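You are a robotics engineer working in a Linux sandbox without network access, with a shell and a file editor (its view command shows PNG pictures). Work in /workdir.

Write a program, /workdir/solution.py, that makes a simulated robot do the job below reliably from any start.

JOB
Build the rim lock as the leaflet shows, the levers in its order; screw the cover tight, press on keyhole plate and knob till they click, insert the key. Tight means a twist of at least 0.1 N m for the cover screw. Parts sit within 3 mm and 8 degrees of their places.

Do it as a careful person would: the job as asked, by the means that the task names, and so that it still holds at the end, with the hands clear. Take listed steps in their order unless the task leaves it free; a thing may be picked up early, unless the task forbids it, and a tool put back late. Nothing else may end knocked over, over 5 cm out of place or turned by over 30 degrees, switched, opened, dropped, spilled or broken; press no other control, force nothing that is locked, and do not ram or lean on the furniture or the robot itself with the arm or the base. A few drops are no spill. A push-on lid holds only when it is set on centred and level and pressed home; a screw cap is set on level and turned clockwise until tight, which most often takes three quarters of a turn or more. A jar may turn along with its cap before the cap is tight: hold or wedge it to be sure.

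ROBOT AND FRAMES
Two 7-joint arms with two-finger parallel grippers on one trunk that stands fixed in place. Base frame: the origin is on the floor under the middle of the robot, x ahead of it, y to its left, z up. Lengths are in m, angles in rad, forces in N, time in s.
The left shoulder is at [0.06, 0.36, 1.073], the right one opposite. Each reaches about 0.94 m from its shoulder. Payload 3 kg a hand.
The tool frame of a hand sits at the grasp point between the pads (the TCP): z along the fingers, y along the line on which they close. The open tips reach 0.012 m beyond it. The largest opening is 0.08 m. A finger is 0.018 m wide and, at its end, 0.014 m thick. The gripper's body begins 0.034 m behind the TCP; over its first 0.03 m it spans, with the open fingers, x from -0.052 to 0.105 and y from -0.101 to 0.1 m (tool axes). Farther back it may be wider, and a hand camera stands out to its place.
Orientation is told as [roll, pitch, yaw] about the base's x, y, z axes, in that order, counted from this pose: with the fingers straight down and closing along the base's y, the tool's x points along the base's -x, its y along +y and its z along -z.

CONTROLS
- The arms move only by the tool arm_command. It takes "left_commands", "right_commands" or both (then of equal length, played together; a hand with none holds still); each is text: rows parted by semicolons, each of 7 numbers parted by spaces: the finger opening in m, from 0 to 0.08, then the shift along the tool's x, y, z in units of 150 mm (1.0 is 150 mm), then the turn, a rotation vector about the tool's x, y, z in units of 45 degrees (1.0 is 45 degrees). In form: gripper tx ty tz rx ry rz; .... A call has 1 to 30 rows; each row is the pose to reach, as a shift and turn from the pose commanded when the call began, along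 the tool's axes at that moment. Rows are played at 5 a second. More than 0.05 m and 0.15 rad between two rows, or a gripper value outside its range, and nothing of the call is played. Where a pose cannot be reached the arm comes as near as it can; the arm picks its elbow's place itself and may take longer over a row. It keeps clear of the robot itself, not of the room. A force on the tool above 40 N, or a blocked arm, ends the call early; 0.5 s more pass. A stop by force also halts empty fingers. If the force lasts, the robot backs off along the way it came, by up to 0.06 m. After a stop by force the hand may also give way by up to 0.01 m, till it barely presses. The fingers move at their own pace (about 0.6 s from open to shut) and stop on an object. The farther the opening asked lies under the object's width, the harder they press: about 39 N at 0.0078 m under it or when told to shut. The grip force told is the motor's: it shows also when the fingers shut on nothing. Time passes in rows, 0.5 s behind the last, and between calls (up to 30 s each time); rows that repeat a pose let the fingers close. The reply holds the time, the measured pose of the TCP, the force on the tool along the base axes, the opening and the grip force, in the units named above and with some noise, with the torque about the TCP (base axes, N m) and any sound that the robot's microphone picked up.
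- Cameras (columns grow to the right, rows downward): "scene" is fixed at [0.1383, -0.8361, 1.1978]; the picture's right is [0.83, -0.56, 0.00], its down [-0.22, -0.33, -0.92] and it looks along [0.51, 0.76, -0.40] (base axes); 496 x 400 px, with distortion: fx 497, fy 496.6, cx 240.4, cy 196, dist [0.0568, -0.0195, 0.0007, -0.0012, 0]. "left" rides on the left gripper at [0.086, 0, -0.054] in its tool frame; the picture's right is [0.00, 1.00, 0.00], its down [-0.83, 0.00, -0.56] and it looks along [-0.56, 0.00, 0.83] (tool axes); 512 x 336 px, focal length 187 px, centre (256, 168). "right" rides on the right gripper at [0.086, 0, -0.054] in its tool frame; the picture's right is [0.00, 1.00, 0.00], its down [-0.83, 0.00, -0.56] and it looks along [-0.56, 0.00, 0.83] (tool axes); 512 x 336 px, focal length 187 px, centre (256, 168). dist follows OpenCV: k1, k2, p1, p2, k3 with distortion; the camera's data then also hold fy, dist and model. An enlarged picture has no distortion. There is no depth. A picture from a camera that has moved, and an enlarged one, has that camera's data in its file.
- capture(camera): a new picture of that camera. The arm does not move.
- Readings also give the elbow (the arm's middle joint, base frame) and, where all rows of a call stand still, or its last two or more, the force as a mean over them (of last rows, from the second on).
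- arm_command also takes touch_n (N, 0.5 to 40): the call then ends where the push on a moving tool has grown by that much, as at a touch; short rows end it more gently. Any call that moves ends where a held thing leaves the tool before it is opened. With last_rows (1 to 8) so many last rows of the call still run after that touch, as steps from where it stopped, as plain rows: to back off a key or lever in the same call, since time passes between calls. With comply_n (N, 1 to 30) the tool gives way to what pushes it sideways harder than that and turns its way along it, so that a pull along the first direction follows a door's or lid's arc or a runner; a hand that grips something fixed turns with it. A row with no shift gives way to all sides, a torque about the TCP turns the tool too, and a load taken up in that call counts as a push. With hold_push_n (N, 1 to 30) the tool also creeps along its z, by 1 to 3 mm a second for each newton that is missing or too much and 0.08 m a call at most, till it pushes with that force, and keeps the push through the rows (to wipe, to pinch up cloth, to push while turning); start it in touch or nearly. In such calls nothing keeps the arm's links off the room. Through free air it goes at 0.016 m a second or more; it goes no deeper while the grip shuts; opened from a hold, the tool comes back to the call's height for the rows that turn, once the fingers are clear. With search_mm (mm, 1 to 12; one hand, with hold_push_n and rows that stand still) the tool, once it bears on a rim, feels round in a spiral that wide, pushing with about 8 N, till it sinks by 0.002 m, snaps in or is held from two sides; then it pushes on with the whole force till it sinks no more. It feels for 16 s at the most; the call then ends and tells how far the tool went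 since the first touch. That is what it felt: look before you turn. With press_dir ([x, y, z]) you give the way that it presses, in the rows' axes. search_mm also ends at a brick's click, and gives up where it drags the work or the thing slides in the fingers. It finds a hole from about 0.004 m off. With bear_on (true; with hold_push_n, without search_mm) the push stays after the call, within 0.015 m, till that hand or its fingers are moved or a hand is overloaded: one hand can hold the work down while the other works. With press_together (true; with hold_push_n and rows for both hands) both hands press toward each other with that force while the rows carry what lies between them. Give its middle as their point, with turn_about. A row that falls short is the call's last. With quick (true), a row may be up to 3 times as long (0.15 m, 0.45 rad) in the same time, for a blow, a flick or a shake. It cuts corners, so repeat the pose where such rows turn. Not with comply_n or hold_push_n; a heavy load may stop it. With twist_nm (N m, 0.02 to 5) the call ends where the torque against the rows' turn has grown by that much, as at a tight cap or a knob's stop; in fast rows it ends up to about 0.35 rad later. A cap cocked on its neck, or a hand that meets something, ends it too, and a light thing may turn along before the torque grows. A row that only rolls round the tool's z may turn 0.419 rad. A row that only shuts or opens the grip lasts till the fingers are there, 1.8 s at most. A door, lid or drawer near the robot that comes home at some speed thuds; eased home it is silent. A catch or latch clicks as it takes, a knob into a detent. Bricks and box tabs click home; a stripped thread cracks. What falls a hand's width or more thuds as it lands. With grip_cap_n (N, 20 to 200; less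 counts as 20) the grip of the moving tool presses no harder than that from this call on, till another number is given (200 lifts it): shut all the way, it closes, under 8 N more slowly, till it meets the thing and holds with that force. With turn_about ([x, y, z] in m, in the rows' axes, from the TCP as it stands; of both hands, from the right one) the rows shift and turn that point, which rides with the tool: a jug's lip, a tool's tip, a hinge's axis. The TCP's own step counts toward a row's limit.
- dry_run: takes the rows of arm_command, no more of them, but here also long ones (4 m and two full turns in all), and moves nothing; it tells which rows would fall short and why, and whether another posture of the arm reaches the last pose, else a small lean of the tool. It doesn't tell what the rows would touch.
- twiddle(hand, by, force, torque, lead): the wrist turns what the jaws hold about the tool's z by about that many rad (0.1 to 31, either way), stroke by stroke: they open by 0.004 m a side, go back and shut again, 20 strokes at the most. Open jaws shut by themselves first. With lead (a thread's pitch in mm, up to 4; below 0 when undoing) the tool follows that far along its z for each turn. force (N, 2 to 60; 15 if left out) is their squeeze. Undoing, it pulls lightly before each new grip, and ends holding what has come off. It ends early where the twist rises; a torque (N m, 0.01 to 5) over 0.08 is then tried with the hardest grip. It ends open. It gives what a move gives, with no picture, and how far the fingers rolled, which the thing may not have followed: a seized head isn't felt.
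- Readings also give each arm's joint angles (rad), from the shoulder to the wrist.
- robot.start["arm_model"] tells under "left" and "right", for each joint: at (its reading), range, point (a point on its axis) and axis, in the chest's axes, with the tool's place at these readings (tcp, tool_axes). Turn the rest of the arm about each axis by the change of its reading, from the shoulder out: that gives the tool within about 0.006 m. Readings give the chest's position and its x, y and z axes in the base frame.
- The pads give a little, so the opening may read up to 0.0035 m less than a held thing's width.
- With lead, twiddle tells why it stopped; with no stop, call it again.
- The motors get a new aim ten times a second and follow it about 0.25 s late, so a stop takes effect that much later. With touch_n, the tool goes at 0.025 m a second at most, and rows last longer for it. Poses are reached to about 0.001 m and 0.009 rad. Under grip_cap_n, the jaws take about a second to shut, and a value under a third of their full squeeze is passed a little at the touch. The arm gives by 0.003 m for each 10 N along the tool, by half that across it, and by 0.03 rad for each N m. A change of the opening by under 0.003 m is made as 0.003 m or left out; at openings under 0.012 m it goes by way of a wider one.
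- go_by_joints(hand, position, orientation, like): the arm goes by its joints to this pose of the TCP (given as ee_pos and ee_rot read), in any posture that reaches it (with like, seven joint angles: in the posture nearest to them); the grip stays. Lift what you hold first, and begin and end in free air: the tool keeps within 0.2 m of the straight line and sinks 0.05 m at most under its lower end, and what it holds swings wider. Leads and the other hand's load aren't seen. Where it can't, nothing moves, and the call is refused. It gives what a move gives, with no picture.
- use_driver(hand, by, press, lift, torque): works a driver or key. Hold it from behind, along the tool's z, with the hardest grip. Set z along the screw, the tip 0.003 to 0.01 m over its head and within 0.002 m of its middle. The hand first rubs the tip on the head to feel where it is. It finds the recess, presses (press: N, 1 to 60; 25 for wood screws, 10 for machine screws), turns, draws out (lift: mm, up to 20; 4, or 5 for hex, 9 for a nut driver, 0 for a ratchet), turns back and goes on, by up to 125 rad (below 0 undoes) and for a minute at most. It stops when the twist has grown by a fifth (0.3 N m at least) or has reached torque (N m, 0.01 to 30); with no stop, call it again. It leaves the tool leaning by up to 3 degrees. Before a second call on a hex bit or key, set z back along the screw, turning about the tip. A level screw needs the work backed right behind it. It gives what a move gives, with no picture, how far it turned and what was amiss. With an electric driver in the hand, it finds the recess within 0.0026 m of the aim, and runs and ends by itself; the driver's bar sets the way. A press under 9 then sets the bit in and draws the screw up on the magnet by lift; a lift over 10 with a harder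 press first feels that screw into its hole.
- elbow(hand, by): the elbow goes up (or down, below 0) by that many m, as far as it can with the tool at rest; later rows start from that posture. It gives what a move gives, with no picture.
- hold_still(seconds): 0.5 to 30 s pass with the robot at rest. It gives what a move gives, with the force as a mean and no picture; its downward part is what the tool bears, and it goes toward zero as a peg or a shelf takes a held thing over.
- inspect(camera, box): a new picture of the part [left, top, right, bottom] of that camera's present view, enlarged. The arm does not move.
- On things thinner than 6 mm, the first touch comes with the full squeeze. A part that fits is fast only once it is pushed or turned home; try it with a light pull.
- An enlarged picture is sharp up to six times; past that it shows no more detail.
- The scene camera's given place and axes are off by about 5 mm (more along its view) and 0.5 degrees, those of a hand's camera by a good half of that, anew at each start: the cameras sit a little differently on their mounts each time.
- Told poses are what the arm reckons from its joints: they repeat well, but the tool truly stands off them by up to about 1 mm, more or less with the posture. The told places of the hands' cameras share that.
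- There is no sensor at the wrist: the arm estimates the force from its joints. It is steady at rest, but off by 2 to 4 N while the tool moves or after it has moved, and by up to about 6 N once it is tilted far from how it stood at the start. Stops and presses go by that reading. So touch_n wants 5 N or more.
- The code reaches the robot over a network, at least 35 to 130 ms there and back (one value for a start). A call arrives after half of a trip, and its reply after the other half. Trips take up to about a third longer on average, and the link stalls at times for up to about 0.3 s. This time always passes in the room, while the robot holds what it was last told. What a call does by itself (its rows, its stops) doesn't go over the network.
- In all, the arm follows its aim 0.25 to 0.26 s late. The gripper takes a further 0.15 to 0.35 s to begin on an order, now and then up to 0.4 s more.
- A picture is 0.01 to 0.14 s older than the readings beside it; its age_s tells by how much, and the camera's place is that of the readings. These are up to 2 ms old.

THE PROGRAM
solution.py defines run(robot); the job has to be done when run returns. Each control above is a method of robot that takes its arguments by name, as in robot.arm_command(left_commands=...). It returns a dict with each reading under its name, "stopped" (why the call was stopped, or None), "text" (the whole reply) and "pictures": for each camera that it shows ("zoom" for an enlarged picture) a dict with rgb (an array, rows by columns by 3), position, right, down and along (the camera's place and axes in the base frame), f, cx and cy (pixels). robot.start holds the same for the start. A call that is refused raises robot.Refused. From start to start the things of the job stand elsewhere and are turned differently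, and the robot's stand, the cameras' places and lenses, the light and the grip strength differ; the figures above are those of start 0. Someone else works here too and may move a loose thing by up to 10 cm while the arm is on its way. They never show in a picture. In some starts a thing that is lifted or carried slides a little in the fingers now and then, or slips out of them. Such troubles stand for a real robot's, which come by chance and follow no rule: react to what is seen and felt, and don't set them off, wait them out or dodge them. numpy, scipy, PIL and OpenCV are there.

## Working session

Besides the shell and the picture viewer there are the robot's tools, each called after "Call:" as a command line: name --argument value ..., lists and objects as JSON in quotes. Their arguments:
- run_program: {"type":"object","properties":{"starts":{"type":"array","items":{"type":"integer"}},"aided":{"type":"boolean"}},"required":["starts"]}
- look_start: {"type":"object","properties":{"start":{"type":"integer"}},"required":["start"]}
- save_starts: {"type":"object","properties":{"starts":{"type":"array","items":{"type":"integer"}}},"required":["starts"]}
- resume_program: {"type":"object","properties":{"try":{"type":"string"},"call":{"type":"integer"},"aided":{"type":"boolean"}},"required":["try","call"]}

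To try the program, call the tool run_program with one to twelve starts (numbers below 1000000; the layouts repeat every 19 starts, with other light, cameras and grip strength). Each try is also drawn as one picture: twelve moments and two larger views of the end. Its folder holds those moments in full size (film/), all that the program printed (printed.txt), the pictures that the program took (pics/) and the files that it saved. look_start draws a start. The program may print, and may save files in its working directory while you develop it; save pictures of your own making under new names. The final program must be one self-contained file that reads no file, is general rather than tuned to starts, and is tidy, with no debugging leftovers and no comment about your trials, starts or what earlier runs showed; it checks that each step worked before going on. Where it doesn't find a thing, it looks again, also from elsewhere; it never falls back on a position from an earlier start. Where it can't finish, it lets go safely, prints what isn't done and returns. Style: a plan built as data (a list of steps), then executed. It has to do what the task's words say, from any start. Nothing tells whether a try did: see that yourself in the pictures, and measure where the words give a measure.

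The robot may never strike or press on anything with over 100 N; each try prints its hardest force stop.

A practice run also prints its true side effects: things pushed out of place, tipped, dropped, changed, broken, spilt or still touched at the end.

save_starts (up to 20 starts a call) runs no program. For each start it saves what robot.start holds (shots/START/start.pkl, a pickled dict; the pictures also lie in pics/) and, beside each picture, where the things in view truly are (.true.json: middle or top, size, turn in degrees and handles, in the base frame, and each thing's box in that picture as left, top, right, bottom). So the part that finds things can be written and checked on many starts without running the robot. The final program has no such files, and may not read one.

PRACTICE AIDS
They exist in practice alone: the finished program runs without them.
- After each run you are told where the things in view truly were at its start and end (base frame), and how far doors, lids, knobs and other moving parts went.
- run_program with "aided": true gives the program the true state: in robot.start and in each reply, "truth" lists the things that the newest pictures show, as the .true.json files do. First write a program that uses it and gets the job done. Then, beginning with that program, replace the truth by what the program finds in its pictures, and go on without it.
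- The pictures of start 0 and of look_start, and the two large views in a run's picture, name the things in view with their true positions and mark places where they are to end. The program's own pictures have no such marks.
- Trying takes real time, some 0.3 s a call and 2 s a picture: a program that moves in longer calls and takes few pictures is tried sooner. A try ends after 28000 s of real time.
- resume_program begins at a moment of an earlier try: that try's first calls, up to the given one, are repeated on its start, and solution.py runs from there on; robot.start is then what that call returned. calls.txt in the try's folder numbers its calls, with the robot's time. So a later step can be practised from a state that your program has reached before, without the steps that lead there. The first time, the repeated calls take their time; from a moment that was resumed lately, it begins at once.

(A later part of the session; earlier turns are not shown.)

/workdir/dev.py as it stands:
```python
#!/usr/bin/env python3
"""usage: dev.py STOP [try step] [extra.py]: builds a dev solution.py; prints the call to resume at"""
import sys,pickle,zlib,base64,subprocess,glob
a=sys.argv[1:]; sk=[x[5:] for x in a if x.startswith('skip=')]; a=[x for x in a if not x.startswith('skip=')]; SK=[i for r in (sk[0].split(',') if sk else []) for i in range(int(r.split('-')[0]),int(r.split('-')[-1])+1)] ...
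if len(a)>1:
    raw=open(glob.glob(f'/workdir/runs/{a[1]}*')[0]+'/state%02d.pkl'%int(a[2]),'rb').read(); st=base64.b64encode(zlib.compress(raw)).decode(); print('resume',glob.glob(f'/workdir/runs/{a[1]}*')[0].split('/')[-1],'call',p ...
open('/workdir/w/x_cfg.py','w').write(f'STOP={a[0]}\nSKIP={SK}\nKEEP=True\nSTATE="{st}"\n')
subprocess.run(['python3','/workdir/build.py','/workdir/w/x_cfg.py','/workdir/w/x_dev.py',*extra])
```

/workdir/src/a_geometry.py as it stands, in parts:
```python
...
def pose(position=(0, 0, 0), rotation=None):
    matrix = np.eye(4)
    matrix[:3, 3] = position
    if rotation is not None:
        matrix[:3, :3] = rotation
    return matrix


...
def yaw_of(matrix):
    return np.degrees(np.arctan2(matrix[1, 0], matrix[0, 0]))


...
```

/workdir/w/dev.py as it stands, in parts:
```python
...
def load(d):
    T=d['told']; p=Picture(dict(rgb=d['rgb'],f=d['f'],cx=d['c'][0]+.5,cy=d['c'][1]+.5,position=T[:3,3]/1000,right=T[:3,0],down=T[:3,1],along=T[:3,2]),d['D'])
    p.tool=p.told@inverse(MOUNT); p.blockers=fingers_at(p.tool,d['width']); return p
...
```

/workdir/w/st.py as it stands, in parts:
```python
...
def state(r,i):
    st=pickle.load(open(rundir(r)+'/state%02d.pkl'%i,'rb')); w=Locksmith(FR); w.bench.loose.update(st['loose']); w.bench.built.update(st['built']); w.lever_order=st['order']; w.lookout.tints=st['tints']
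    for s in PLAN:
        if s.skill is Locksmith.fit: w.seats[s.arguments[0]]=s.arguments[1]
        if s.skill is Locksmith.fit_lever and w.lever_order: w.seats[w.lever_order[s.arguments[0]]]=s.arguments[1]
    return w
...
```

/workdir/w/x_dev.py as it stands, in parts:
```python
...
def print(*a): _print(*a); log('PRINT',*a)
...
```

Call:
run_program --starts '[20,21,22,23,24,25,26,27,28,29,30,31]'

```text
start 20: the program ran to its end; ended at 852 s after 510 calls; force stops 1, the hardest at 40 N; side effects: none; picture: runs/034_start20/film.png
truly, at the start (base frame, m): rim lock case middle [0.776, -0.053, 0.758], turned -98.0 degrees; dead bolt middle [0.883, 0.146, 0.75], turned -90.0 degrees; red lever middle [0.692, 0.163, 0.757], turned -84.0 degrees; yellow lever middle [0.74, 0.272, 0.757], turned -84.0 degrees; green lever middle [0.635, 0.157, 0.757], turned -84.0 degrees; blue lever middle [0.682, 0.267, 0.757], turned -84.0 degrees; white lever middle [0.75, 0.169, 0.757], turned -84.0 degrees; bevelled latch middle [0.838, 0.286, 0.749], turned -107.0 degrees; brass follower middle [0.694, 0.355, 0.75], turned -78.0 degrees; copper link middle [0.796, -0.265, 0.758], turned -88.0 degrees; snib slide middle [0.841, -0.293, 0.758], turned -88.0 degrees; black lock cover middle [0.838, -0.444, 0.746], turned -75.0 degrees; square spindle middle [0.672, -0.234, 0.773], turned -88.0 degrees; brass rose middle [0.628, 0.261, 0.752], turned -84.0 degrees; long door key middle [0.677, -0.306, 0.786], turned -88.0 degrees; cover screw middle [0.612, -0.236, 0.756], turned -88.0 degrees
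truly, at the end (base frame, m): rim lock case middle [0.747, -0.066, 0.758], turned -97.0 degrees; dead bolt middle [0.883, 0.146, 0.75], turned -90.0 degrees; red lever middle [0.692, 0.163, 0.757], turned -84.0 degrees; yellow lever middle [0.74, 0.272, 0.757], turned -84.0 degrees; green lever middle [0.635, 0.157, 0.757], turned -84.0 degrees; blue lever middle [0.682, 0.267, 0.757], turned -84.0 degrees; white lever middle [0.75, 0.169, 0.757], turned -84.0 degrees; bevelled latch middle [0.838, 0.286, 0.749], turned -107.0 degrees; brass follower middle [0.785, -0.02, 0.756], turned -97.0 degrees; latch spring middle [0.839, -0.237, 0.759], turned -88.0 degrees; copper link middle [0.796, -0.265, 0.758], turned -88.0 degrees; snib slide middle [0.841, -0.293, 0.758], turned -88.0 degrees; black lock cover middle [0.747, -0.065, 0.773], turned -97.0 degrees; square spindle middle [0.672, -0.234, 0.773], turned -88.0 degrees; brass rose middle [0.628, 0.261, 0.752], turned -84.0 degrees; long door key middle [0.677, -0.306, 0.786], turned -88.0 degrees
tighten the first screw: the first screw is not tight yet
tighten the first screw: the first screw is not tight yet
tighten the first screw: the first screw is not tight yet
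tighten the first screw: the first screw is not tight yet
tighten the first screw: the first screw is not tight yet
tighten the first screw: the first screw is not tight yet
tighten the first screw: the first screw is not tight yet
tighten the first screw: the first screw is not tight yet
FAILED 17
fit the second screw: the fingers met something on their way to the second screw
fit the second screw: the fingers met something on their way to the second screw
fit the second screw: the fingers met something on their way to the second screw
fit the second screw: the fingers met something on their way to the second screw
fit the second screw: the fingers met something on their way to the second screw
fit the second screw: the fingers met something on their way to the second screw
fit the second screw: the fingers met something on their way to the second screw
fit the second screw: the fingers met something on their way to the second screw
FAILED 18
end 23:33 1308 s

start 21: the program ran to its end; ended at 884 s after 574 calls; force stops 0; side effects: none; picture: runs/034_start21/film.png
truly, at the start (base frame, m): rim lock case middle [0.799, -0.084, 0.758], turned -80.0 degrees; dead bolt middle [0.84, 0.127, 0.75], turned -102.0 degrees; red lever middle [0.673, 0.142, 0.757], turned -101.0 degrees; yellow lever middle [0.75, 0.233, 0.757], turned -101.0 degrees; green lever middle [0.616, 0.154, 0.757], turned -101.0 degrees; blue lever middle [0.694, 0.244, 0.757], turned -101.0 degrees; white lever middle [0.73, 0.131, 0.757], turned -101.0 degrees; bevelled latch middle [0.916, 0.222, 0.749], turned -80.0 degrees; brass follower middle [0.809, 0.383, 0.75], turned -62.0 degrees; latch spring middle [0.862, -0.264, 0.759], turned -92.0 degrees;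 copper link middle [0.817, -0.288, 0.758], turned -92.0 degrees; snib slide middle [0.86, -0.32, 0.758], turned -92.0 degrees; black lock cover middle [0.691, -0.456, 0.746], turned -102.0 degrees; square spindle middle [0.696, -0.248, 0.773], turned -92.0 degrees; brass rose middle [0.641, 0.255, 0.752], turned -101.0 degrees; long door key middle [0.696, -0.32, 0.786], turned -92.0 degrees
truly, at the end (base frame, m): rim lock case middle [0.755, -0.102, 0.758], turned -84.0 degrees; dead bolt middle [0.84, 0.127, 0.75], turned -102.0 degrees; red lever middle [0.673, 0.142, 0.757], turned -101.0 degrees; yellow lever middle [0.75, 0.233, 0.757], turned -101.0 degrees; green lever middle [0.616, 0.154, 0.757], turned -101.0 degrees; blue lever middle [0.694, 0.244, 0.757], turned -101.0 degrees; white lever middle [0.73, 0.131, 0.757], turned -101.0 degrees; bevelled latch middle [0.916, 0.222, 0.749], turned -80.0 degrees; brass follower middle [0.782, -0.049, 0.756], turned -84.0 degrees; latch spring middle [0.836, -0.267, 0.759], turned -92.0 degrees; copper link middle [0.791, -0.291, 0.758], turned -92.0 degrees; snib slide middle [0.834, -0.323, 0.758], turned -92.0 degrees; black lock cover middle [0.755, -0.102, 0.773], turned -84.0 degrees; brass rose middle [0.787, -0.049, 0.773], turned -80.0 degrees; long door key middle [0.717, -0.116, 0.781], turned -84.0 degrees; cover screw middle [0.708, -0.045, 0.765], turned -84.0 degrees
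end 23:39 1743 s

start 22: the program ran to its end; ended at 875 s after 593 calls; force stops 0; side effects: none; picture: runs/034_start22/film.png
truly, at the start (base frame, m): rim lock case middle [0.796, -0.085, 0.758], turned -98.0 degrees; dead bolt middle [0.892, 0.138, 0.75], turned -83.0 degrees; red lever middle [0.691, 0.138, 0.757], turned -94.0 degrees; yellow lever middle [0.757, 0.237, 0.757], turned -94.0 degrees; green lever middle [0.634, 0.142, 0.757], turned -94.0 degrees; blue lever middle [0.699, 0.241, 0.757], turned -94.0 degrees; white lever middle [0.749, 0.133, 0.757], turned -94.0 degrees; bevelled latch middle [0.823, 0.235, 0.749], turned -86.0 degrees; brass follower middle [0.742, 0.399, 0.75], turned -116.0 degrees; latch spring middle [0.868, -0.252, 0.759], turned -91.0 degrees; copper link middle [0.824, -0.277, 0.758], turned -91.0 degrees; snib slide middle [0.867, -0.308, 0.758], turned -91.0 degrees; black lock cover middle [0.825, -0.431, 0.746], turned -93.0 degrees; square spindle middle [0.703, -0.238, 0.773], turned -91.0 degrees; brass rose middle [0.645, 0.245, 0.752], turned -94.0 degrees; long door key middle [0.703, -0.31, 0.786], turned -91.0 degrees
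truly, at the end (base frame, m): rim lock case middle [0.757, -0.098, 0.758], turned -99.0 degrees; dead bolt middle [0.892, 0.138, 0.75], turned -83.0 degrees; red lever middle [0.691, 0.138, 0.757], turned -94.0 degrees; yellow lever middle [0.757, 0.237, 0.757], turned -94.0 degrees; green lever middle [0.634, 0.142, 0.757], turned -94.0 degrees; blue lever middle [0.699, 0.241, 0.757], turned -94.0 degrees; white lever middle [0.749, 0.133, 0.757], turned -94.0 degrees; bevelled latch middle [0.823, 0.235, 0.749], turned -86.0 degrees; brass follower middle [0.797, -0.054, 0.756], turned -98.0 degrees; latch spring middle [0.833, -0.256, 0.759], turned -91.0 degrees; copper link middle [0.789, -0.281, 0.758], turned -91.0 degrees; snib slide middle [0.832, -0.312, 0.758], turned -91.0 degrees; black lock cover middle [0.757, -0.098, 0.773], turned -99.0 degrees; brass rose middle [0.802, -0.055, 0.773], turned 19.0 degrees; long door key middle [0.719, -0.102, 0.781], turned -99.0 degrees; cover screw middle [0.727, -0.03, 0.765], turned -74.0 degrees
end 23:38 1675 s

start 23: the program ran to its end; ended at 964 s after 610 calls; force stops 0; side effects: none; picture: runs/034_start23/film.png
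truly, at the start (base frame, m): rim lock case middle [0.809, -0.077, 0.758], turned -89.0 degrees; dead bolt middle [0.877, 0.139, 0.75], turned -102.0 degrees; red lever middle [0.702, 0.142, 0.757], turned -80.0 degrees; yellow lever middle [0.74, 0.254, 0.757], turned -80.0 degrees; green lever middle [0.645, 0.131, 0.757], turned -80.0 degrees; blue lever middle [0.683, 0.244, 0.757], turned -80.0 degrees; white lever middle [0.759, 0.152, 0.757], turned -80.0 degrees; bevelled latch middle [0.839, 0.328, 0.749], turned -72.0 degrees; brass follower middle [0.697, 0.351, 0.75], turned -94.0 degrees; latch spring middle [0.847, -0.26, 0.759], turned -94.0 degrees; copper link middle [0.801, -0.283, 0.758], turned -94.0 degrees; snib slide middle [0.843, -0.316, 0.758], turned -94.0 degrees; black lock cover middle [0.707, -0.473, 0.746], turned -80.0 degrees; square spindle middle [0.682, -0.24, 0.773], turned -94.0 degrees; brass rose middle [0.63, 0.234, 0.752], turned -80.0 degrees; long door key middle [0.679, -0.312, 0.786], turned -93.0 degrees
truly, at the end (base frame, m): rim lock case middle [0.768, -0.089, 0.758], turned -90.0 degrees; dead bolt middle [0.877, 0.139, 0.75], turned -102.0 degrees; red lever middle [0.702, 0.142, 0.757], turned -80.0 degrees; yellow lever middle [0.74, 0.254, 0.757], turned -80.0 degrees; green lever middle [0.645, 0.131, 0.757], turned -80.0 degrees; blue lever middle [0.683, 0.244, 0.757], turned -80.0 degrees; white lever middle [0.759, 0.152, 0.757], turned -80.0 degrees; bevelled latch middle [0.839, 0.328, 0.749], turned -72.0 degrees; brass follower middle [0.799, -0.039, 0.756], turned -91.0 degrees; latch spring middle [0.815, -0.264, 0.759], turned -93.0 degrees; copper link middle [0.769, -0.287, 0.758], turned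 -93.0 degrees; snib slide middle [0.812, -0.32, 0.758], turned -93.0 degrees; black lock cover middle [0.768, -0.089, 0.773], turned -90.0 degrees; brass rose middle [0.805, -0.039, 0.773], turned 60.0 degrees; long door key middle [0.73, -0.099, 0.781], turned -90.0 degrees; cover screw middle [0.728, -0.027, 0.765], turned -119.0 degrees
fit the key: the right arm was stopped on its way
end 23:43 1964 s

start 24: the program ran to its end; ended at 969 s after 612 calls; force stops 1, the hardest at 40 N; side effects: none; picture: runs/034_start24/film.png
truly, at the start (base frame, m): rim lock case middle [0.806, -0.089, 0.758], turned -94.0 degrees; dead bolt middle [0.867, 0.099, 0.75], turned -95.0 degrees; red lever middle [0.683, 0.146, 0.757], turned -97.0 degrees; yellow lever middle [0.753, 0.243, 0.757], turned -97.0 degrees; green lever middle [0.625, 0.153, 0.757], turned -97.0 degrees; blue lever middle [0.695, 0.25, 0.757], turned -97.0 degrees; white lever middle [0.74, 0.139, 0.757], turned -97.0 degrees; bevelled latch middle [0.839, 0.264, 0.749], turned -93.0 degrees; brass follower middle [0.842, 0.393, 0.75], turned -104.0 degrees; latch spring middle [0.863, -0.249, 0.759], turned -90.0 degrees; copper link middle [0.819, -0.275, 0.758], turned -90.0 degrees; snib slide middle [0.863, -0.305, 0.758], turned -90.0 degrees; black lock cover middle [0.793, -0.444, 0.746], turned -80.0 degrees; square spindle middle [0.697, -0.239, 0.773], turned -90.0 degrees; brass rose middle [0.641, 0.256, 0.752], turned -97.0 degrees; long door key middle [0.699, -0.311, 0.786], turned -90.0 degrees
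truly, at the end (base frame, m): rim lock case middle [0.766, -0.102, 0.758], turned -93.0 degrees; dead bolt middle [0.867, 0.099, 0.75], turned -95.0 degrees; red lever middle [0.683, 0.146, 0.757], turned -97.0 degrees; yellow lever middle [0.753, 0.243, 0.757], turned -97.0 degrees; green lever middle [0.625, 0.153, 0.757], turned -97.0 degrees; blue lever middle [0.695, 0.25, 0.757], turned -97.0 degrees; white lever middle [0.74, 0.139, 0.757], turned -97.0 degrees; bevelled latch middle [0.839, 0.264, 0.749], turned -93.0 degrees; brass follower middle [0.801, -0.055, 0.756], turned -93.0 degrees; latch spring middle [0.833, -0.253, 0.759], turned -90.0 degrees; copper link middle [0.789, -0.279, 0.758], turned -90.0 degrees; snib slide middle [0.833, -0.309, 0.758], turned -90.0 degrees; black lock cover middle [0.765, -0.102, 0.773], turned -94.0 degrees; brass rose middle [0.807, -0.055, 0.773], turned 35.0 degrees; long door key middle [0.725, -0.109, 0.781], turned -94.0 degrees; cover screw middle [0.729, -0.038, 0.765], turned -77.0 degrees
fit the follower: the follower is not where it was
end 23:41 1834 s

start 25: the program ran to its end; ended at 1174 s after 804 calls; force stops 0; side effects: none; picture: runs/034_start25/film.png
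truly, at the start (base frame, m): rim lock case middle [0.798, -0.064, 0.758], turned -101.0 degrees; dead bolt middle [0.823, 0.133, 0.75], turned -95.0 degrees; red lever middle [0.7, 0.166, 0.757], turned -91.0 degrees; yellow lever middle [0.759, 0.269, 0.757], turned -91.0 degrees; green lever middle [0.642, 0.167, 0.757], turned -91.0 degrees; blue lever middle [0.701, 0.27, 0.757], turned -91.0 degrees; white lever middle [0.758, 0.165, 0.757], turned -91.0 degrees; bevelled latch middle [0.897, 0.198, 0.749], turned -104.0 degrees; brass follower middle [0.641, 0.349, 0.75], turned -82.0 degrees; latch spring middle [0.838, -0.265, 0.759], turned -91.0 degrees; copper link middle [0.793, -0.29, 0.758], turned -91.0 degrees; snib slide middle [0.837, -0.321, 0.758], turned -91.0 degrees; black lock cover middle [0.759, -0.458, 0.746], turned -103.0 degrees; square spindle middle [0.672, -0.253, 0.773], turned -91.0 degrees; brass rose middle [0.647, 0.271, 0.752], turned -91.0 degrees; long door key middle [0.673, -0.325, 0.786], turned -91.0 degrees
truly, at the end (base frame, m): rim lock case middle [0.749, -0.083, 0.758], turned -106.0 degrees; dead bolt middle [0.823, 0.133, 0.75], turned -95.0 degrees; red lever middle [0.7, 0.166, 0.757], turned -91.0 degrees; yellow lever middle [0.759, 0.269, 0.757], turned -91.0 degrees; green lever middle [0.642, 0.167, 0.757], turned -91.0 degrees; blue lever middle [0.701, 0.27, 0.757], turned -91.0 degrees; white lever middle [0.758, 0.165, 0.757], turned -91.0 degrees; bevelled latch middle [0.897, 0.198, 0.749], turned -104.0 degrees; brass follower middle [0.793, -0.044, 0.756], turned -106.0 degrees; latch spring middle [0.837, -0.265, 0.759], turned -90.0 degrees; copper link middle [0.793, -0.291, 0.758],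 turned -90.0 degrees; snib slide middle [0.836, -0.321, 0.758], turned -90.0 degrees; black lock cover middle [0.749, -0.083, 0.773], turned -106.0 degrees; brass rose middle [0.799, -0.046, 0.773], turned 43.0 degrees; long door key middle [0.708, -0.081, 0.781], turned -106.0 degrees; cover screw middle [0.728, -0.013, 0.765], turned -69.0 degrees
fit the key: the key does not sit right
fit the key: the key does not sit right
fit the key: the key does not sit right
fit the key: the key does not sit right
fit the key: the key does not sit right
fit the key: the key does not sit right
fit the key: the key does not sit right
fit the key: the key does not sit right
FAILED 24
end 23:48 2237 s

start 26: the program ran to its end; ended at 876 s after 602 calls; force stops 0; side effects: none; picture: runs/034_start26/film.png
truly, at the start (base frame, m): rim lock case middle [0.785, -0.073, 0.758], turned -89.0 degrees; dead bolt middle [0.825, 0.121, 0.75], turned -120.0 degrees; red lever middle [0.67, 0.131, 0.757], turned -96.0 degrees; yellow lever middle [0.738, 0.229, 0.757], turned -96.0 degrees; green lever middle [0.612, 0.137, 0.757], turned -96.0 degrees; blue lever middle [0.68, 0.235, 0.757], turned -96.0 degrees; white lever middle [0.727, 0.126, 0.757], turned -96.0 degrees; bevelled latch middle [0.858, 0.248, 0.749], turned -123.0 degrees; brass follower middle [0.856, 0.376, 0.75], turned -52.0 degrees; copper link middle [0.806, -0.252, 0.758], turned -90.0 degrees; snib slide middle [0.85, -0.283, 0.758], turned -90.0 degrees; black lock cover middle [0.672, -0.454, 0.746], turned -65.0 degrees; square spindle middle [0.684, -0.216, 0.773], turned -90.0 degrees; brass rose middle [0.626, 0.24, 0.752], turned -96.0 degrees; long door key middle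 [0.686, -0.288, 0.786], turned -90.0 degrees; keyhole plate middle [0.752, -0.286, 0.759], turned -90.0 degrees
truly, at the end (base frame, m): rim lock case middle [0.747, -0.09, 0.758], turned -93.0 degrees; dead bolt middle [0.825, 0.121, 0.75], turned -120.0 degrees; red lever middle [0.67, 0.131, 0.757], turned -96.0 degrees; yellow lever middle [0.738, 0.229, 0.757], turned -96.0 degrees; green lever middle [0.612, 0.137, 0.757], turned -96.0 degrees; blue lever middle [0.68, 0.235, 0.757], turned -96.0 degrees; white lever middle [0.727, 0.126, 0.757], turned -96.0 degrees; bevelled latch middle [0.858, 0.248, 0.749], turned -123.0 degrees; brass follower middle [0.782, -0.042, 0.756], turned -93.0 degrees; latch spring middle [0.829, -0.23, 0.759], turned -90.0 degrees; copper link middle [0.785, -0.256, 0.758], turned -90.0 degrees; snib slide middle [0.829, -0.286, 0.758], turned -90.0 degrees; black lock cover middle [0.747, -0.09, 0.773], turned -93.0 degrees; brass rose middle [0.788, -0.042, 0.773], turned -4.0 degrees; long door key middle [0.708, -0.098, 0.781], turned -93.0 degrees; cover screw middle [0.711, -0.026, 0.765], turned -74.0 degrees
end 23:39 1767 s

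start 27: the program ran to its end; ended at 860 s after 569 calls; force stops 0; side effects: none; picture: runs/034_start27/film.png
truly, at the start (base frame, m): rim lock case middle [0.799, -0.078, 0.758], turned -91.0 degrees; dead bolt middle [0.876, 0.116, 0.75], turned -90.0 degrees; red lever middle [0.677, 0.131, 0.757], turned -95.0 degrees; yellow lever middle [0.745, 0.229, 0.757], turned -95.0 degrees; green lever middle [0.619, 0.136, 0.757], turned -95.0 degrees; blue lever middle [0.687, 0.234, 0.757], turned -95.0 degrees; white lever middle [0.735, 0.125, 0.757], turned -95.0 degrees; bevelled latch middle [0.877, 0.299, 0.749], turned -77.0 degrees; brass follower middle [0.747, 0.37, 0.75], turned -110.0 degrees; latch spring middle [0.828, -0.243, 0.759], turned -87.0 degrees; copper link middle [0.786, -0.271, 0.758], turned -87.0 degrees; snib slide middle [0.831, -0.299, 0.758], turned -87.0 degrees; black lock cover middle [0.804, -0.483, 0.746], turned -72.0 degrees; square spindle middle [0.662, -0.242, 0.773], turned -87.0 degrees; brass rose middle [0.633, 0.239, 0.752], turned -95.0 degrees; long door key middle [0.668, -0.314, 0.786], turned -87.0 degrees
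truly, at the end (base frame, m): rim lock case middle [0.759, -0.095, 0.758], turned -91.0 degrees; dead bolt middle [0.876, 0.116, 0.75], turned -90.0 degrees; red lever middle [0.677, 0.131, 0.757], turned -95.0 degrees; yellow lever middle [0.745, 0.229, 0.757], turned -95.0 degrees; green lever middle [0.619, 0.136, 0.757], turned -95.0 degrees; blue lever middle [0.687, 0.234, 0.757], turned -95.0 degrees; white lever middle [0.735, 0.125, 0.757], turned -95.0 degrees; bevelled latch middle [0.877, 0.299, 0.749], turned -77.0 degrees; brass follower middle [0.792, -0.046, 0.756], turned -91.0 degrees; latch spring middle [0.827, -0.243, 0.759], turned -87.0 degrees; copper link middle [0.785, -0.272, 0.758], turned -87.0 degrees; snib slide middle [0.831, -0.299, 0.758], turned -87.0 degrees; black lock cover middle [0.759, -0.095, 0.773], turned -91.0 degrees; brass rose middle [0.798, -0.046, 0.773], turned 23.0 degrees; long door key middle [0.721, -0.104, 0.781], turned -91.0 degrees; cover screw middle [0.72, -0.033, 0.765], turned -64.0 degrees
end 23:38 1660 s

start 28: the program ran to its end; ended at 918 s after 607 calls; force stops 0; side effects: none; picture: runs/034_start28/film.png
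truly, at the start (base frame, m): rim lock case middle [0.773, -0.051, 0.758], turned -92.0 degrees; dead bolt middle [0.891, 0.114, 0.75], turned -90.0 degrees; red lever middle [0.709, 0.13, 0.757], turned -92.0 degrees; yellow lever middle [0.769, 0.232, 0.757], turned -92.0 degrees; green lever middle [0.651, 0.131, 0.757], turned -92.0 degrees; blue lever middle [0.711, 0.234, 0.757], turned -92.0 degrees; white lever middle [0.767, 0.128, 0.757], turned -92.0 degrees; bevelled latch middle [0.906, 0.303, 0.749], turned -78.0 degrees; brass follower middle [0.676, 0.36, 0.75], turned -86.0 degrees; latch spring middle [0.849, -0.226, 0.759], turned -90.0 degrees; copper link middle [0.805, -0.252, 0.758], turned -90.0 degrees; snib slide middle [0.848, -0.282, 0.758], turned -90.0 degrees; black lock cover middle [0.749, -0.467, 0.746], turned -55.0 degrees; square spindle middle [0.683, -0.215, 0.773], turned -90.0 degrees; brass rose middle [0.657, 0.235, 0.752], turned -92.0 degrees; long door key middle [0.684, -0.288, 0.786], turned -90.0 degrees
truly, at the end (base frame, m): rim lock case middle [0.739, -0.063, 0.758], turned -93.0 degrees; dead bolt middle [0.891, 0.114, 0.75], turned -90.0 degrees; red lever middle [0.709, 0.13, 0.757], turned -92.0 degrees; yellow lever middle [0.769, 0.232, 0.757], turned -92.0 degrees; green lever middle [0.651, 0.131, 0.757], turned -92.0 degrees; blue lever middle [0.711, 0.234, 0.757], turned -92.0 degrees; white lever middle [0.767, 0.128, 0.757], turned -92.0 degrees; bevelled latch middle [0.906, 0.303, 0.749], turned -78.0 degrees; brass follower middle [0.774, -0.015, 0.756], turned -95.0 degrees; latch spring middle [0.828, -0.23, 0.759], turned -90.0 degrees; copper link middle [0.783, -0.256, 0.758], turned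 -90.0 degrees; snib slide middle [0.827, -0.286, 0.758], turned -90.0 degrees; black lock cover middle [0.739, -0.063, 0.773], turned -93.0 degrees; brass rose middle [0.78, -0.016, 0.773], turned -5.0 degrees; long door key middle [0.7, -0.071, 0.781], turned -93.0 degrees; cover screw middle [0.702, 0.001, 0.765], turned -78.0 degrees
fit the rose: the rose did not go into its place
end 23:39 1697 s

start 29: the program ran to its end; ended at 970 s after 643 calls; force stops 1, the hardest at 40 N; side effects: none; picture: runs/034_start29/film.png
truly, at the start (base frame, m): rim lock case middle [0.813, -0.057, 0.758], turned -90.0 degrees; dead bolt middle [0.839, 0.141, 0.75], turned -93.0 degrees; red lever middle [0.69, 0.131, 0.757], turned -98.0 degrees; yellow lever middle [0.762, 0.227, 0.757], turned -98.0 degrees; green lever middle [0.633, 0.139, 0.757], turned -98.0 degrees; blue lever middle [0.704, 0.234, 0.757], turned -98.0 degrees; white lever middle [0.748, 0.124, 0.757], turned -98.0 degrees; bevelled latch middle [0.916, 0.245, 0.749], turned -66.0 degrees; brass follower middle [0.775, 0.375, 0.75], turned -105.0 degrees; latch spring middle [0.835, -0.247, 0.759], turned -88.0 degrees; copper link middle [0.792, -0.274, 0.758], turned -88.0 degrees; snib slide middle [0.836, -0.303, 0.758], turned -88.0 degrees; black lock cover middle [0.692, -0.464, 0.746], turned -117.0 degrees; square spindle middle [0.669, -0.242, 0.773], turned -88.0 degrees; brass rose middle [0.651, 0.241, 0.752], turned -98.0 degrees; long door key middle [0.673, -0.314, 0.786], turned -88.0 degrees
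truly, at the end (base frame, m): rim lock case middle [0.783, -0.086, 0.758], turned -90.0 degrees; dead bolt middle [0.839, 0.141, 0.75], turned -93.0 degrees; red lever middle [0.69, 0.131, 0.757], turned -98.0 degrees; yellow lever middle [0.762, 0.227, 0.757], turned -98.0 degrees; green lever middle [0.633, 0.139, 0.757], turned -98.0 degrees; blue lever middle [0.704, 0.234, 0.757], turned -98.0 degrees; white lever middle [0.748, 0.124, 0.757], turned -98.0 degrees; bevelled latch middle [0.916, 0.245, 0.749], turned -66.0 degrees; brass follower middle [0.816, -0.036, 0.756], turned -90.0 degrees; latch spring middle [0.834, -0.247, 0.759], turned -88.0 degrees; copper link middle [0.791, -0.274, 0.758], turned -88.0 degrees; snib slide middle [0.836, -0.303, 0.758], turned -88.0 degrees; black lock cover middle [0.783, -0.085, 0.773], turned -90.0 degrees; brass rose middle [0.821, -0.036, 0.773], turned 77.0 degrees; long door key middle [0.745, -0.095, 0.781], turned -90.0 degrees; cover screw middle [0.743, -0.024, 0.765], turned -67.0 degrees
end 23:43 1965 s

start 30: the program ran to its end; ended at 906 s after 584 calls; force stops 0; side effects: none; picture: runs/034_start30/film.png
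truly, at the start (base frame, m): rim lock case middle [0.779, -0.077, 0.758], turned -82.0 degrees; dead bolt middle [0.813, 0.117, 0.75], turned -89.0 degrees; red lever middle [0.673, 0.162, 0.757], turned -93.0 degrees; yellow lever middle [0.736, 0.263, 0.757], turned -93.0 degrees; green lever middle [0.615, 0.165, 0.757], turned -93.0 degrees; blue lever middle [0.678, 0.266, 0.757], turned -93.0 degrees; white lever middle [0.731, 0.159, 0.757], turned -93.0 degrees; bevelled latch middle [0.834, 0.283, 0.749], turned -88.0 degrees; brass follower middle [0.83, 0.381, 0.75], turned -69.0 degrees; latch spring middle [0.857, -0.237, 0.759], turned -90.0 degrees; copper link middle [0.813, -0.263, 0.758], turned -90.0 degrees; snib slide middle [0.857, -0.293, 0.758], turned -90.0 degrees; black lock cover middle [0.727, -0.424, 0.746], turned -82.0 degrees; square spindle middle [0.69, -0.227, 0.773], turned -90.0 degrees; brass rose middle [0.624, 0.269, 0.752], turned -93.0 degrees; long door key middle [0.693, -0.3, 0.786], turned -90.0 degrees
truly, at the end (base frame, m): rim lock case middle [0.744, -0.09, 0.758], turned -82.0 degrees; dead bolt middle [0.813, 0.117, 0.75], turned -89.0 degrees; red lever middle [0.673, 0.162, 0.757], turned -93.0 degrees; yellow lever middle [0.736, 0.263, 0.757], turned -93.0 degrees; green lever middle [0.615, 0.165, 0.757], turned -93.0 degrees; blue lever middle [0.678, 0.266, 0.757], turned -93.0 degrees; white lever middle [0.731, 0.159, 0.757], turned -93.0 degrees; bevelled latch middle [0.834, 0.283, 0.749], turned -88.0 degrees; brass follower middle [0.769, -0.035, 0.756], turned -83.0 degrees; latch spring middle [0.831, -0.241, 0.759], turned -89.0 degrees; copper link middle [0.788, -0.267, 0.758], turned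 -90.0 degrees; snib slide middle [0.832, -0.297, 0.758], turned -89.0 degrees; black lock cover middle [0.744, -0.09, 0.773], turned -83.0 degrees; brass rose middle [0.775, -0.035, 0.773], turned -78.0 degrees; long door key middle [0.707, -0.105, 0.781], turned -83.0 degrees; cover screw middle [0.696, -0.034, 0.765], turned -80.0 degrees
end 23:40 1816 s

start 31: the program ran to its end; ended at 847 s after 569 calls; force stops 0; side effects: none; picture: runs/034_start31/film.png
truly, at the start (base frame, m): rim lock case middle [0.774, -0.047, 0.758], turned -95.0 degrees; dead bolt middle [0.855, 0.147, 0.75], turned -105.0 degrees; red lever middle [0.671, 0.159, 0.757], turned -93.0 degrees; yellow lever middle [0.735, 0.26, 0.757], turned -93.0 degrees; green lever middle [0.613, 0.162, 0.757], turned -93.0 degrees; blue lever middle [0.677, 0.263, 0.757], turned -93.0 degrees; white lever middle [0.729, 0.156, 0.757], turned -93.0 degrees; bevelled latch middle [0.929, 0.278, 0.749], turned -109.0 degrees; brass follower middle [0.854, 0.26, 0.75], turned -57.0 degrees; latch spring middle [0.838, -0.236, 0.759], turned -92.0 degrees; copper link middle [0.793, -0.26, 0.758], turned -92.0 degrees; snib slide middle [0.836, -0.292, 0.758], turned -92.0 degrees; black lock cover middle [0.718, -0.458, 0.746], turned -91.0 degrees; square spindle middle [0.673, -0.219, 0.773], turned -92.0 degrees; brass rose middle [0.623, 0.266, 0.752], turned -93.0 degrees; long door key middle [0.672, -0.291, 0.786], turned -92.0 degrees
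truly, at the end (base frame, m): rim lock case middle [0.742, -0.06, 0.758], turned -95.0 degrees; dead bolt middle [0.855, 0.147, 0.75], turned -105.0 degrees; red lever middle [0.671, 0.159, 0.757], turned -93.0 degrees; yellow lever middle [0.735, 0.26, 0.757], turned -93.0 degrees; green lever middle [0.613, 0.162, 0.757], turned -93.0 degrees; blue lever middle [0.677, 0.263, 0.757], turned -93.0 degrees; white lever middle [0.729, 0.156, 0.757], turned -93.0 degrees; bevelled latch middle [0.929, 0.278, 0.749], turned -109.0 degrees; brass follower middle [0.779, -0.013, 0.756], turned -96.0 degrees; latch spring middle [0.837, -0.236, 0.759], turned -92.0 degrees; copper link middle [0.792, -0.26, 0.758], turned -92.0 degrees; snib slide middle [0.835, -0.292, 0.758], turned -92.0 degrees; black lock cover middle [0.742, -0.059, 0.773], turned -95.0 degrees; brass rose middle [0.784, -0.014, 0.773], turned 1.0 degrees; long door key middle [0.703, -0.066, 0.781], turned -96.0 degrees; cover screw middle [0.697, -0.108, 0.765], turned -103.0 degrees
end 23:38 1630 s
```

```bash
cd /workdir; for s in 20 21 22 23 24 25 26 27 28 29 30 31; do echo == $s; grep -E '^(SLIP|PSY|RESISTS|GAP|COVER|ROLL)' runs/034_start$s/log.txt | sed 's/np.float64//g; s/np.int64//g; s/[()]//g' | tr '\n' ';' | cut -c1-700; echo; done
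```

```text
== 20
COVER 0.6251779090473519;ROLL 167.0;ROLL 167.0;SLIP 9.9 25.1 [-0.1, 2, -0.1, 4, -0.1, 6, -0.1, 10, -0.1, 12, -0.2, 14, -0.2, 15, -1.1, 16, -1.1, 17, -1.2, 19, -1.2, 23, -1.3, 25, -1.3, 27] rest -3.5 1;GAP 4.753859433554794;

== 21
COVER 0.0963632793287843;ROLL 167.0;ROLL 167.0;SLIP 9.4 43.2 [0.0, 2, 0.0, 6, 0.0, 8, 0.0, 10, 0.0, 12, 0.0, 14, -0.1, 17, -0.1, 19, -0.2, 20, -0.2, 22, -0.4, 23, -1.6, 24, -1.9, 25] rest -2.1 25;GAP 4.543076969931462;RESISTS True;PSY {0.1: 3, 2, 0.14: 1, 2, 0.18: 1, 1, 0.22: 0, 2, 0.28: 0, 1};RESISTS True;

== 22
COVER 0.13063807235096192;ROLL 167.0;ROLL 167.0;SLIP 9.6 29.7 [0.0, 4, 0.0, 6, 0.0, 8, 0.0, 10, 0.0, 12, -0.1, 14, -0.8, 15, -1.7, 15, -1.7, 17, -1.8, 19, -1.9, 21, -1.9, 26, -2.0, 28] rest -2.1 27;GAP 4.695296016512884;RESISTS True;PSY {0.1: 2, 3, 0.14: 0, 3, 0.18: 0, 1, 0.22: 0, 1, 0.28: 0, 0};RESISTS True;

== 23
COVER -0.03480689943398829;ROLL 167.0;ROLL 167.0;SLIP 9.5 41.5 [-0.1, 4, -0.1, 6, -0.1, 8, -0.1, 10, -0.1, 12, -0.2, 14, -0.2, 17, -0.3, 19, -0.4, 21, -0.4, 22, -1.4, 23, -1.5, 23, -1.8, 25] rest -1.9 24;GAP 4.534951185831346;RESISTS True;PSY {0.1: 1, 3, 0.14: 1, 2, 0.18: 0, 2, 0.22: 1, 1, 0.28: 0, 1};RESISTS True;

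== 24
COVER -0.22590919244044017;ROLL 167.0;ROLL 167.0;SLIP 9.3 42.4 [-0.1, 2, -0.1, 4, -0.1, 6, -0.1, 10, -0.1, 12, -0.1, 14, -0.1, 16, -0.2, 18, -0.2, 21, -0.4, 23, -1.4, 22, -1.6, 23, -1.6, 26] rest -1.7 25;GAP 4.395394155351255;RESISTS True;PSY {0.1: 1, 3, 0.14: 1, 1, 0.18: 0, 2, 0.22: 0, 3, 0.28: 0, 0};RESISTS True;

== 25
COVER -0.29572117224779504;ROLL 167.0;ROLL 167.0;SLIP 9.6 36.3 [-0.1, 2, -0.1, 6, -0.1, 8, -0.1, 10, -0.1, 12, -0.1, 14, -0.1, 18, -0.2, 20, -0.7, 21, -1.2, 21, -1.8, 22, -1.9, 24, -2.0, 26] rest -2.1 28;GAP 4.808192404580495;RESISTS True;PSY {0.1: 1, 3, 0.14: 0, 3, 0.18: 0, 3, 0.22: 0, 3, 0.28: 0, 2};RESISTS True;

== 26
COVER 0.5518836861331238;ROLL 167.0;ROLL 167.0;SLIP 9.4 37.9 [0.0, 2, 0.0, 4, 0.0, 8, 0.0, 10, -0.1, 12, -0.1, 14, -0.1, 17, -0.2, 18, -0.7, 19, -1.9, 19, -1.9, 21, -2.0, 24, -2.1, 26] rest -2.1 26;GAP 4.614260872720138;RESISTS True;PSY {0.1: 1, 1, 0.14: 1, 2, 0.18: 0, 2, 0.22: 0, 0, 0.28: 0, 1};RESISTS True;

== 27
COVER 0.43186253538851815;ROLL 167.0;ROLL 167.0;SLIP 9.7 24.9 [0.0, 2, 0.0, 4, 0.0, 8, 0.0, 10, -0.1, 13, -0.1, 14, -0.7, 15, -1.8, 14, -1.9, 17, -1.9, 18, -2.0, 19, -2.0, 23, -2.1, 25] rest -2.1 24;GAP 4.608498353807704;RESISTS True;PSY {0.1: 3, 0, 0.14: 2, 0, 0.18: 0, 2, 0.22: 0, 0, 0.28: 0, 2};RESISTS True;

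== 28
COVER 0.38152357163562556;ROLL 167.0;ROLL 167.0;SLIP 9.2 43.7 [0.0, 2, 0.0, 4, 0.0, 6, 0.0, 8, -0.1, 10, -0.1, 14, -0.2, 16, -0.2, 18, -0.3, 19, -0.4, 22, -0.6, 23, -1.1, 24, -1.1, 26] rest -1.2 26;GAP 4.646705932020723;RESISTS True;PSY {0.1: 0, 3, 0.14: 1, 1, 0.18: 0, 0, 0.22: 0, 0, 0.28: 0, 0};RESISTS True;

== 29
COVER 0.5539327547136281;ROLL 167.0;ROLL 167.0;SLIP 9.5 36.0 [-0.1, 2, -0.1, 4, -0.1, 6, -0.1, 10, -0.1, 12, -0.1, 13, -0.2, 15, -0.8, 16, -1.2, 17, -2.2, 18, -2.3, 19, -2.3, 21, -2.4, 23] rest -2.4 23;GAP 4.639200696216562;RESISTS True;PSY {0.1: 1, 3, 0.14: 0, 1, 0.18: 0, 3, 0.22: 0, 2, 0.28: 0, 1};RESISTS True;

== 30
COVER 0.013747750030120187;ROLL 167.0;ROLL 167.0;SLIP 9.5 40.3 [0.0, 2, 0.0, 7, 0.0, 8, 0.0, 10, 0.0, 13, 0.0, 14, -0.1, 18, -0.1, 20, -0.2, 22, -0.8, 22, -1.5, 22, -2.0, 23, -1.9, 26] rest -2.0 24;GAP 4.73014580914446;RESISTS True;PSY {0.1: 1, 3, 0.14: 0, 3, 0.18: 0, 2, 0.22: 0, 3, 0.28: 0, 2};RESISTS True;

== 31
COVER 0.8345790315552222;ROLL 167.0;ROLL 167.0;SLIP 9.3 39.6 [0.0, 2, 0.0, 4, -0.1, 8, -0.1, 10, -0.1, 12, -0.2, 14, -0.2, 15, -0.3, 18, -0.4, 20, -0.8, 22, -0.9, 22, -1.8, 23, -1.9, 26] rest -2.0 26;GAP 4.670095249671931;RESISTS True;PSY {0.1: 1, 1, 0.14: 2, 3, 0.18: 0, 2, 0.22: 1, 1, 0.28: 0, 2};RESISTS True;
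```

View /workdir/runs/034_start21/film.png

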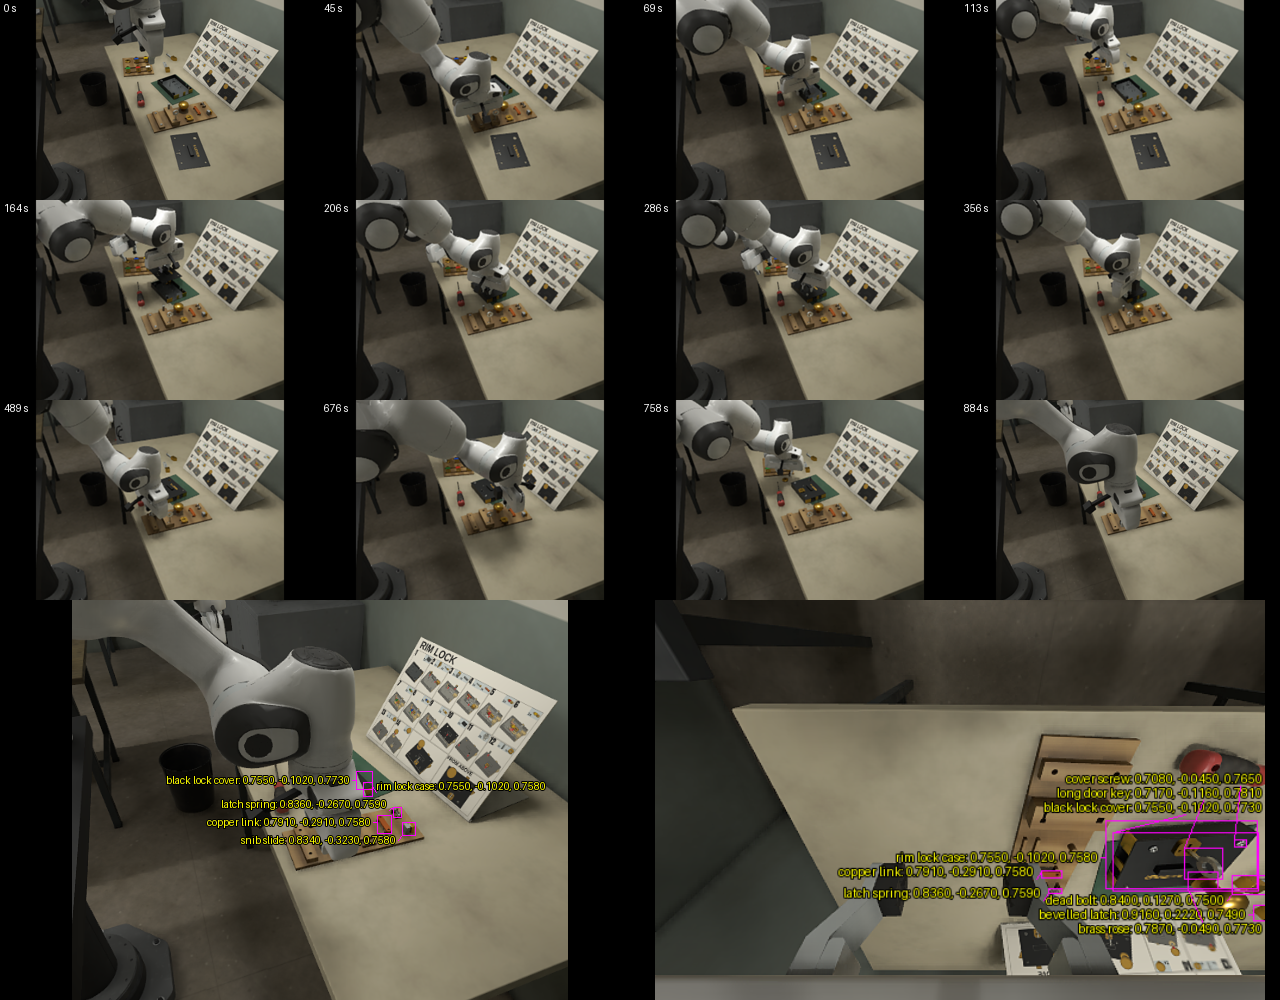

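```bash
cd /workdir; cat w/dev.py; cat > w/t_sd.py <<'E'
from st import *
for d in ['032_start%d'%i for i in range(36,48)]+['031_start%d'%i for i in range(29,36)]:
    w=state(d,4); p=w.bench.pose('screwdriver'); c=w.bench.pose('case'); r=w.bench.pose('rack')
    print(d,p[:3,3].round(0),round(yaw_of(p)),'case',c[:2,3].round(0),round(yaw_of(c)),'rack',r[:2,3].round(0))
import json
s=pickle.load(open(sorted(glob.glob('/workdir/shots/*/start.pkl'))[0],'rb'))
for j in s['arm_model']['right'].items() if isinstance(s['arm_model']['right'],dict) else s['arm_model']['right']: print(j)
E
cd w; sed -i '1a import glob' t_sd.py; python3 t_sd.py; python3 st.py 032_start36:4 032_start39:4 032_start42:4 032_start44:4; grep -il screwdriver ../shots/*/pics/*.json ../start0/pics/*.json | head
```

```text
import sys,pickle,json,glob,time; sys.path.insert(0,'/workdir/src')
from h_plan import *
np.set_printoptions(suppress=True,linewidth=170,precision=2)
def pad(L,ax):
    m=max(i.shape[1-ax] for i in L)
    return np.concatenate([np.pad(i,[(0,m-i.shape[0]) if ax==1 else (0,0),(0,m-i.shape[1]) if ax==0 else (0,0),(0,0)]) for i in L],ax)
def show(im,w=1500,name='v'):
    k=min(1,w/im.shape[1],1400/im.shape[0]); cv2.imwrite(f'/workdir/w/{name}.png',cv2.resize(im,None,fx=k,fy=k,interpolation=cv2.INTER_AREA))
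def bgr(p): return np.ascontiguousarray((255*(p.rgb[:,:,::-1]/255.)**0.75).astype(np.uint8))
def load(d):
    T=d['told']; p=Picture(dict(rgb=d['rgb'],f=d['f'],cx=d['c'][0]+.5,cy=d['c'][1]+.5,position=T[:3,3]/1000,right=T[:3,0],down=T[:3,1],along=T[:3,2]),d['D'])
    p.tool=p.told@inverse(MOUNT); p.blockers=fingers_at(p.tool,d['width']); return p
def draw(p,sh,O,im=None,col=(0,0,255)):
    if im is None: im=bgr(p)
    for q in p.project(apply(O,p.edges_of(sh,O)[0])): cv2.circle(im,tuple((q*8).round().astype(int)),6,col,-1,cv2.LINE_AA,3)
    return im
def truth(s):
    d={}
    for f in glob.glob(f'/workdir/shots/{s%19}/pics/*.true.json'):
        for t in json.load(open(f))['things']: d[t['name']]=t
    return d
def loadfit(r,n):
    d=pickle.load(open(rundir(r)+'/fit%03d.pkl'%n,'rb')); P=[]
    for q in d['pics']:
        T=q['camera']; p=Picture(dict(rgb=cv2.imdecode(q['rgb'],1),f=q['f'],cx=q['c'][0]+.5,cy=q['c'][1]+.5,position=T[:3,3]/1000,right=T[:3,0],down=T[:3,1],along=T[:3,2]))
        p.blockers=[({'PALM':PALM,'FINGER':FINGER,'closed':CLOSED_CASE.shape}.get(n) or KINDS[n].shape,T) for n,T in q['blockers']]; P.append(p)
    return P,d
def rundir(r):
    r=str(r); return glob.glob(f'/workdir/runs/{r}_*')[0] if '_' not in r and len(r)==3 else glob.glob(f'/workdir/runs/{r}*')[0]
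def shape_of(n): return CLOSED_CASE.shape if n=='closed' else next(k.shape for m,k in KINDS.items() if m.endswith(n))
032_start36 [ 619. -116.  740.] 96 case [750. -98.] -91 rack [ 787. -278.]
032_start37 [640. -60. 740.] 74 case [754. -79.] -93 rack [ 787. -280.]
032_start38 [609. -78. 740.] 80 case [743. -91.] -70 rack [ 785. -284.]
032_start39 [613. -96. 740.] 90 case [746. -66.] -98 rack [ 794. -266.]
032_start40 [612. -84. 740.] 79 case [758. -98.] -80 rack [ 790. -290.]
032_start41 [615. -55. 740.] 82 case [758. -99.] -98 rack [ 789. -279.]
032_start42 [ 603. -113.  740.] 101 case [769. -92.] -89 rack [ 790. -283.]
032_start43 [626. -86. 740.] 97 case [ 766. -104.] -94 rack [ 790. -280.]
032_start44 [614. -32. 740.] 85 case [757. -80.] -101 rack [ 792. -289.]
032_start45 [623. -79. 740.] 83 case [748. -88.] -89 rack [ 786. -256.]
032_start46 [638. -74. 740.] 78 case [757. -94.] -91 rack [ 785. -269.]
032_start47 [618. -72. 740.] 108 case [741. -65.] -92 rack [ 786. -255.]
031_start29 [ 695. -111.  740.] 91 case [782. -87.] -89 rack [ 790. -273.]
031_start30 [622. -63. 740.] 102 case [744. -91.] -82 rack [ 789. -266.]
031_start31 [601. -40. 740.] 93 case [741. -61.] -95 rack [ 793. -261.]
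031_start32 [593. -96. 740.] 79 case [754. -74.] -82 rack [ 788. -269.]
031_start33 [606. -71. 740.] 97 case [768. -79.] -88 rack [ 791. -250.]
031_start34 [605. -74. 740.] 93 case [757. -77.] -107 rack [ 787. -277.]
031_start35 [612. -79. 740.] 83 case [737. -76.] -84 rack [ 785. -269.]
('at', [0.05149, -0.24993, 0.08186, 2.40925, 0.02443, 0.98192, 0.11694])
('range', [[-2.86234, 2.86234], [-1.72788, 1.72788], [-2.86234, 2.86234], [0.10472, 3.03687], [-2.86234, 2.86234], [-0.57596, 3.12414], [-3.64774, 2.07694]])
('point', [[0.06, -0.36, 0.0], [0.06, -0.36, 0.0], [-0.0181, -0.364, 0.3062], [0.0611, -0.3532, 0.3265], [0.4235, -0.3085, 0.1818], [0.4235, -0.3085, 0.1818], [0.5109, -0.2982, 0.0748]])
('axis', [[0.0, 0.0, 1.0], [-0.0514, 0.9987, 0.0], [-0.2471, -0.0127, 0.9689], [-0.1304, 0.9913, -0.0202], [0.8258, 0.0973, -0.5555], [-0.1169, 0.9931, 0.0001], [-0.0001, 0.0001, -1.0]])
('slides', [False, False, False, False, False, False, False])
('tcp', [0.5109, -0.2982, -0.0252])
('tool_axes', [[-1.0, -0.0002, 0.0001], [-0.0002, 1.0, 0.0001], [-0.0001, 0.0001, -1.0]])
```

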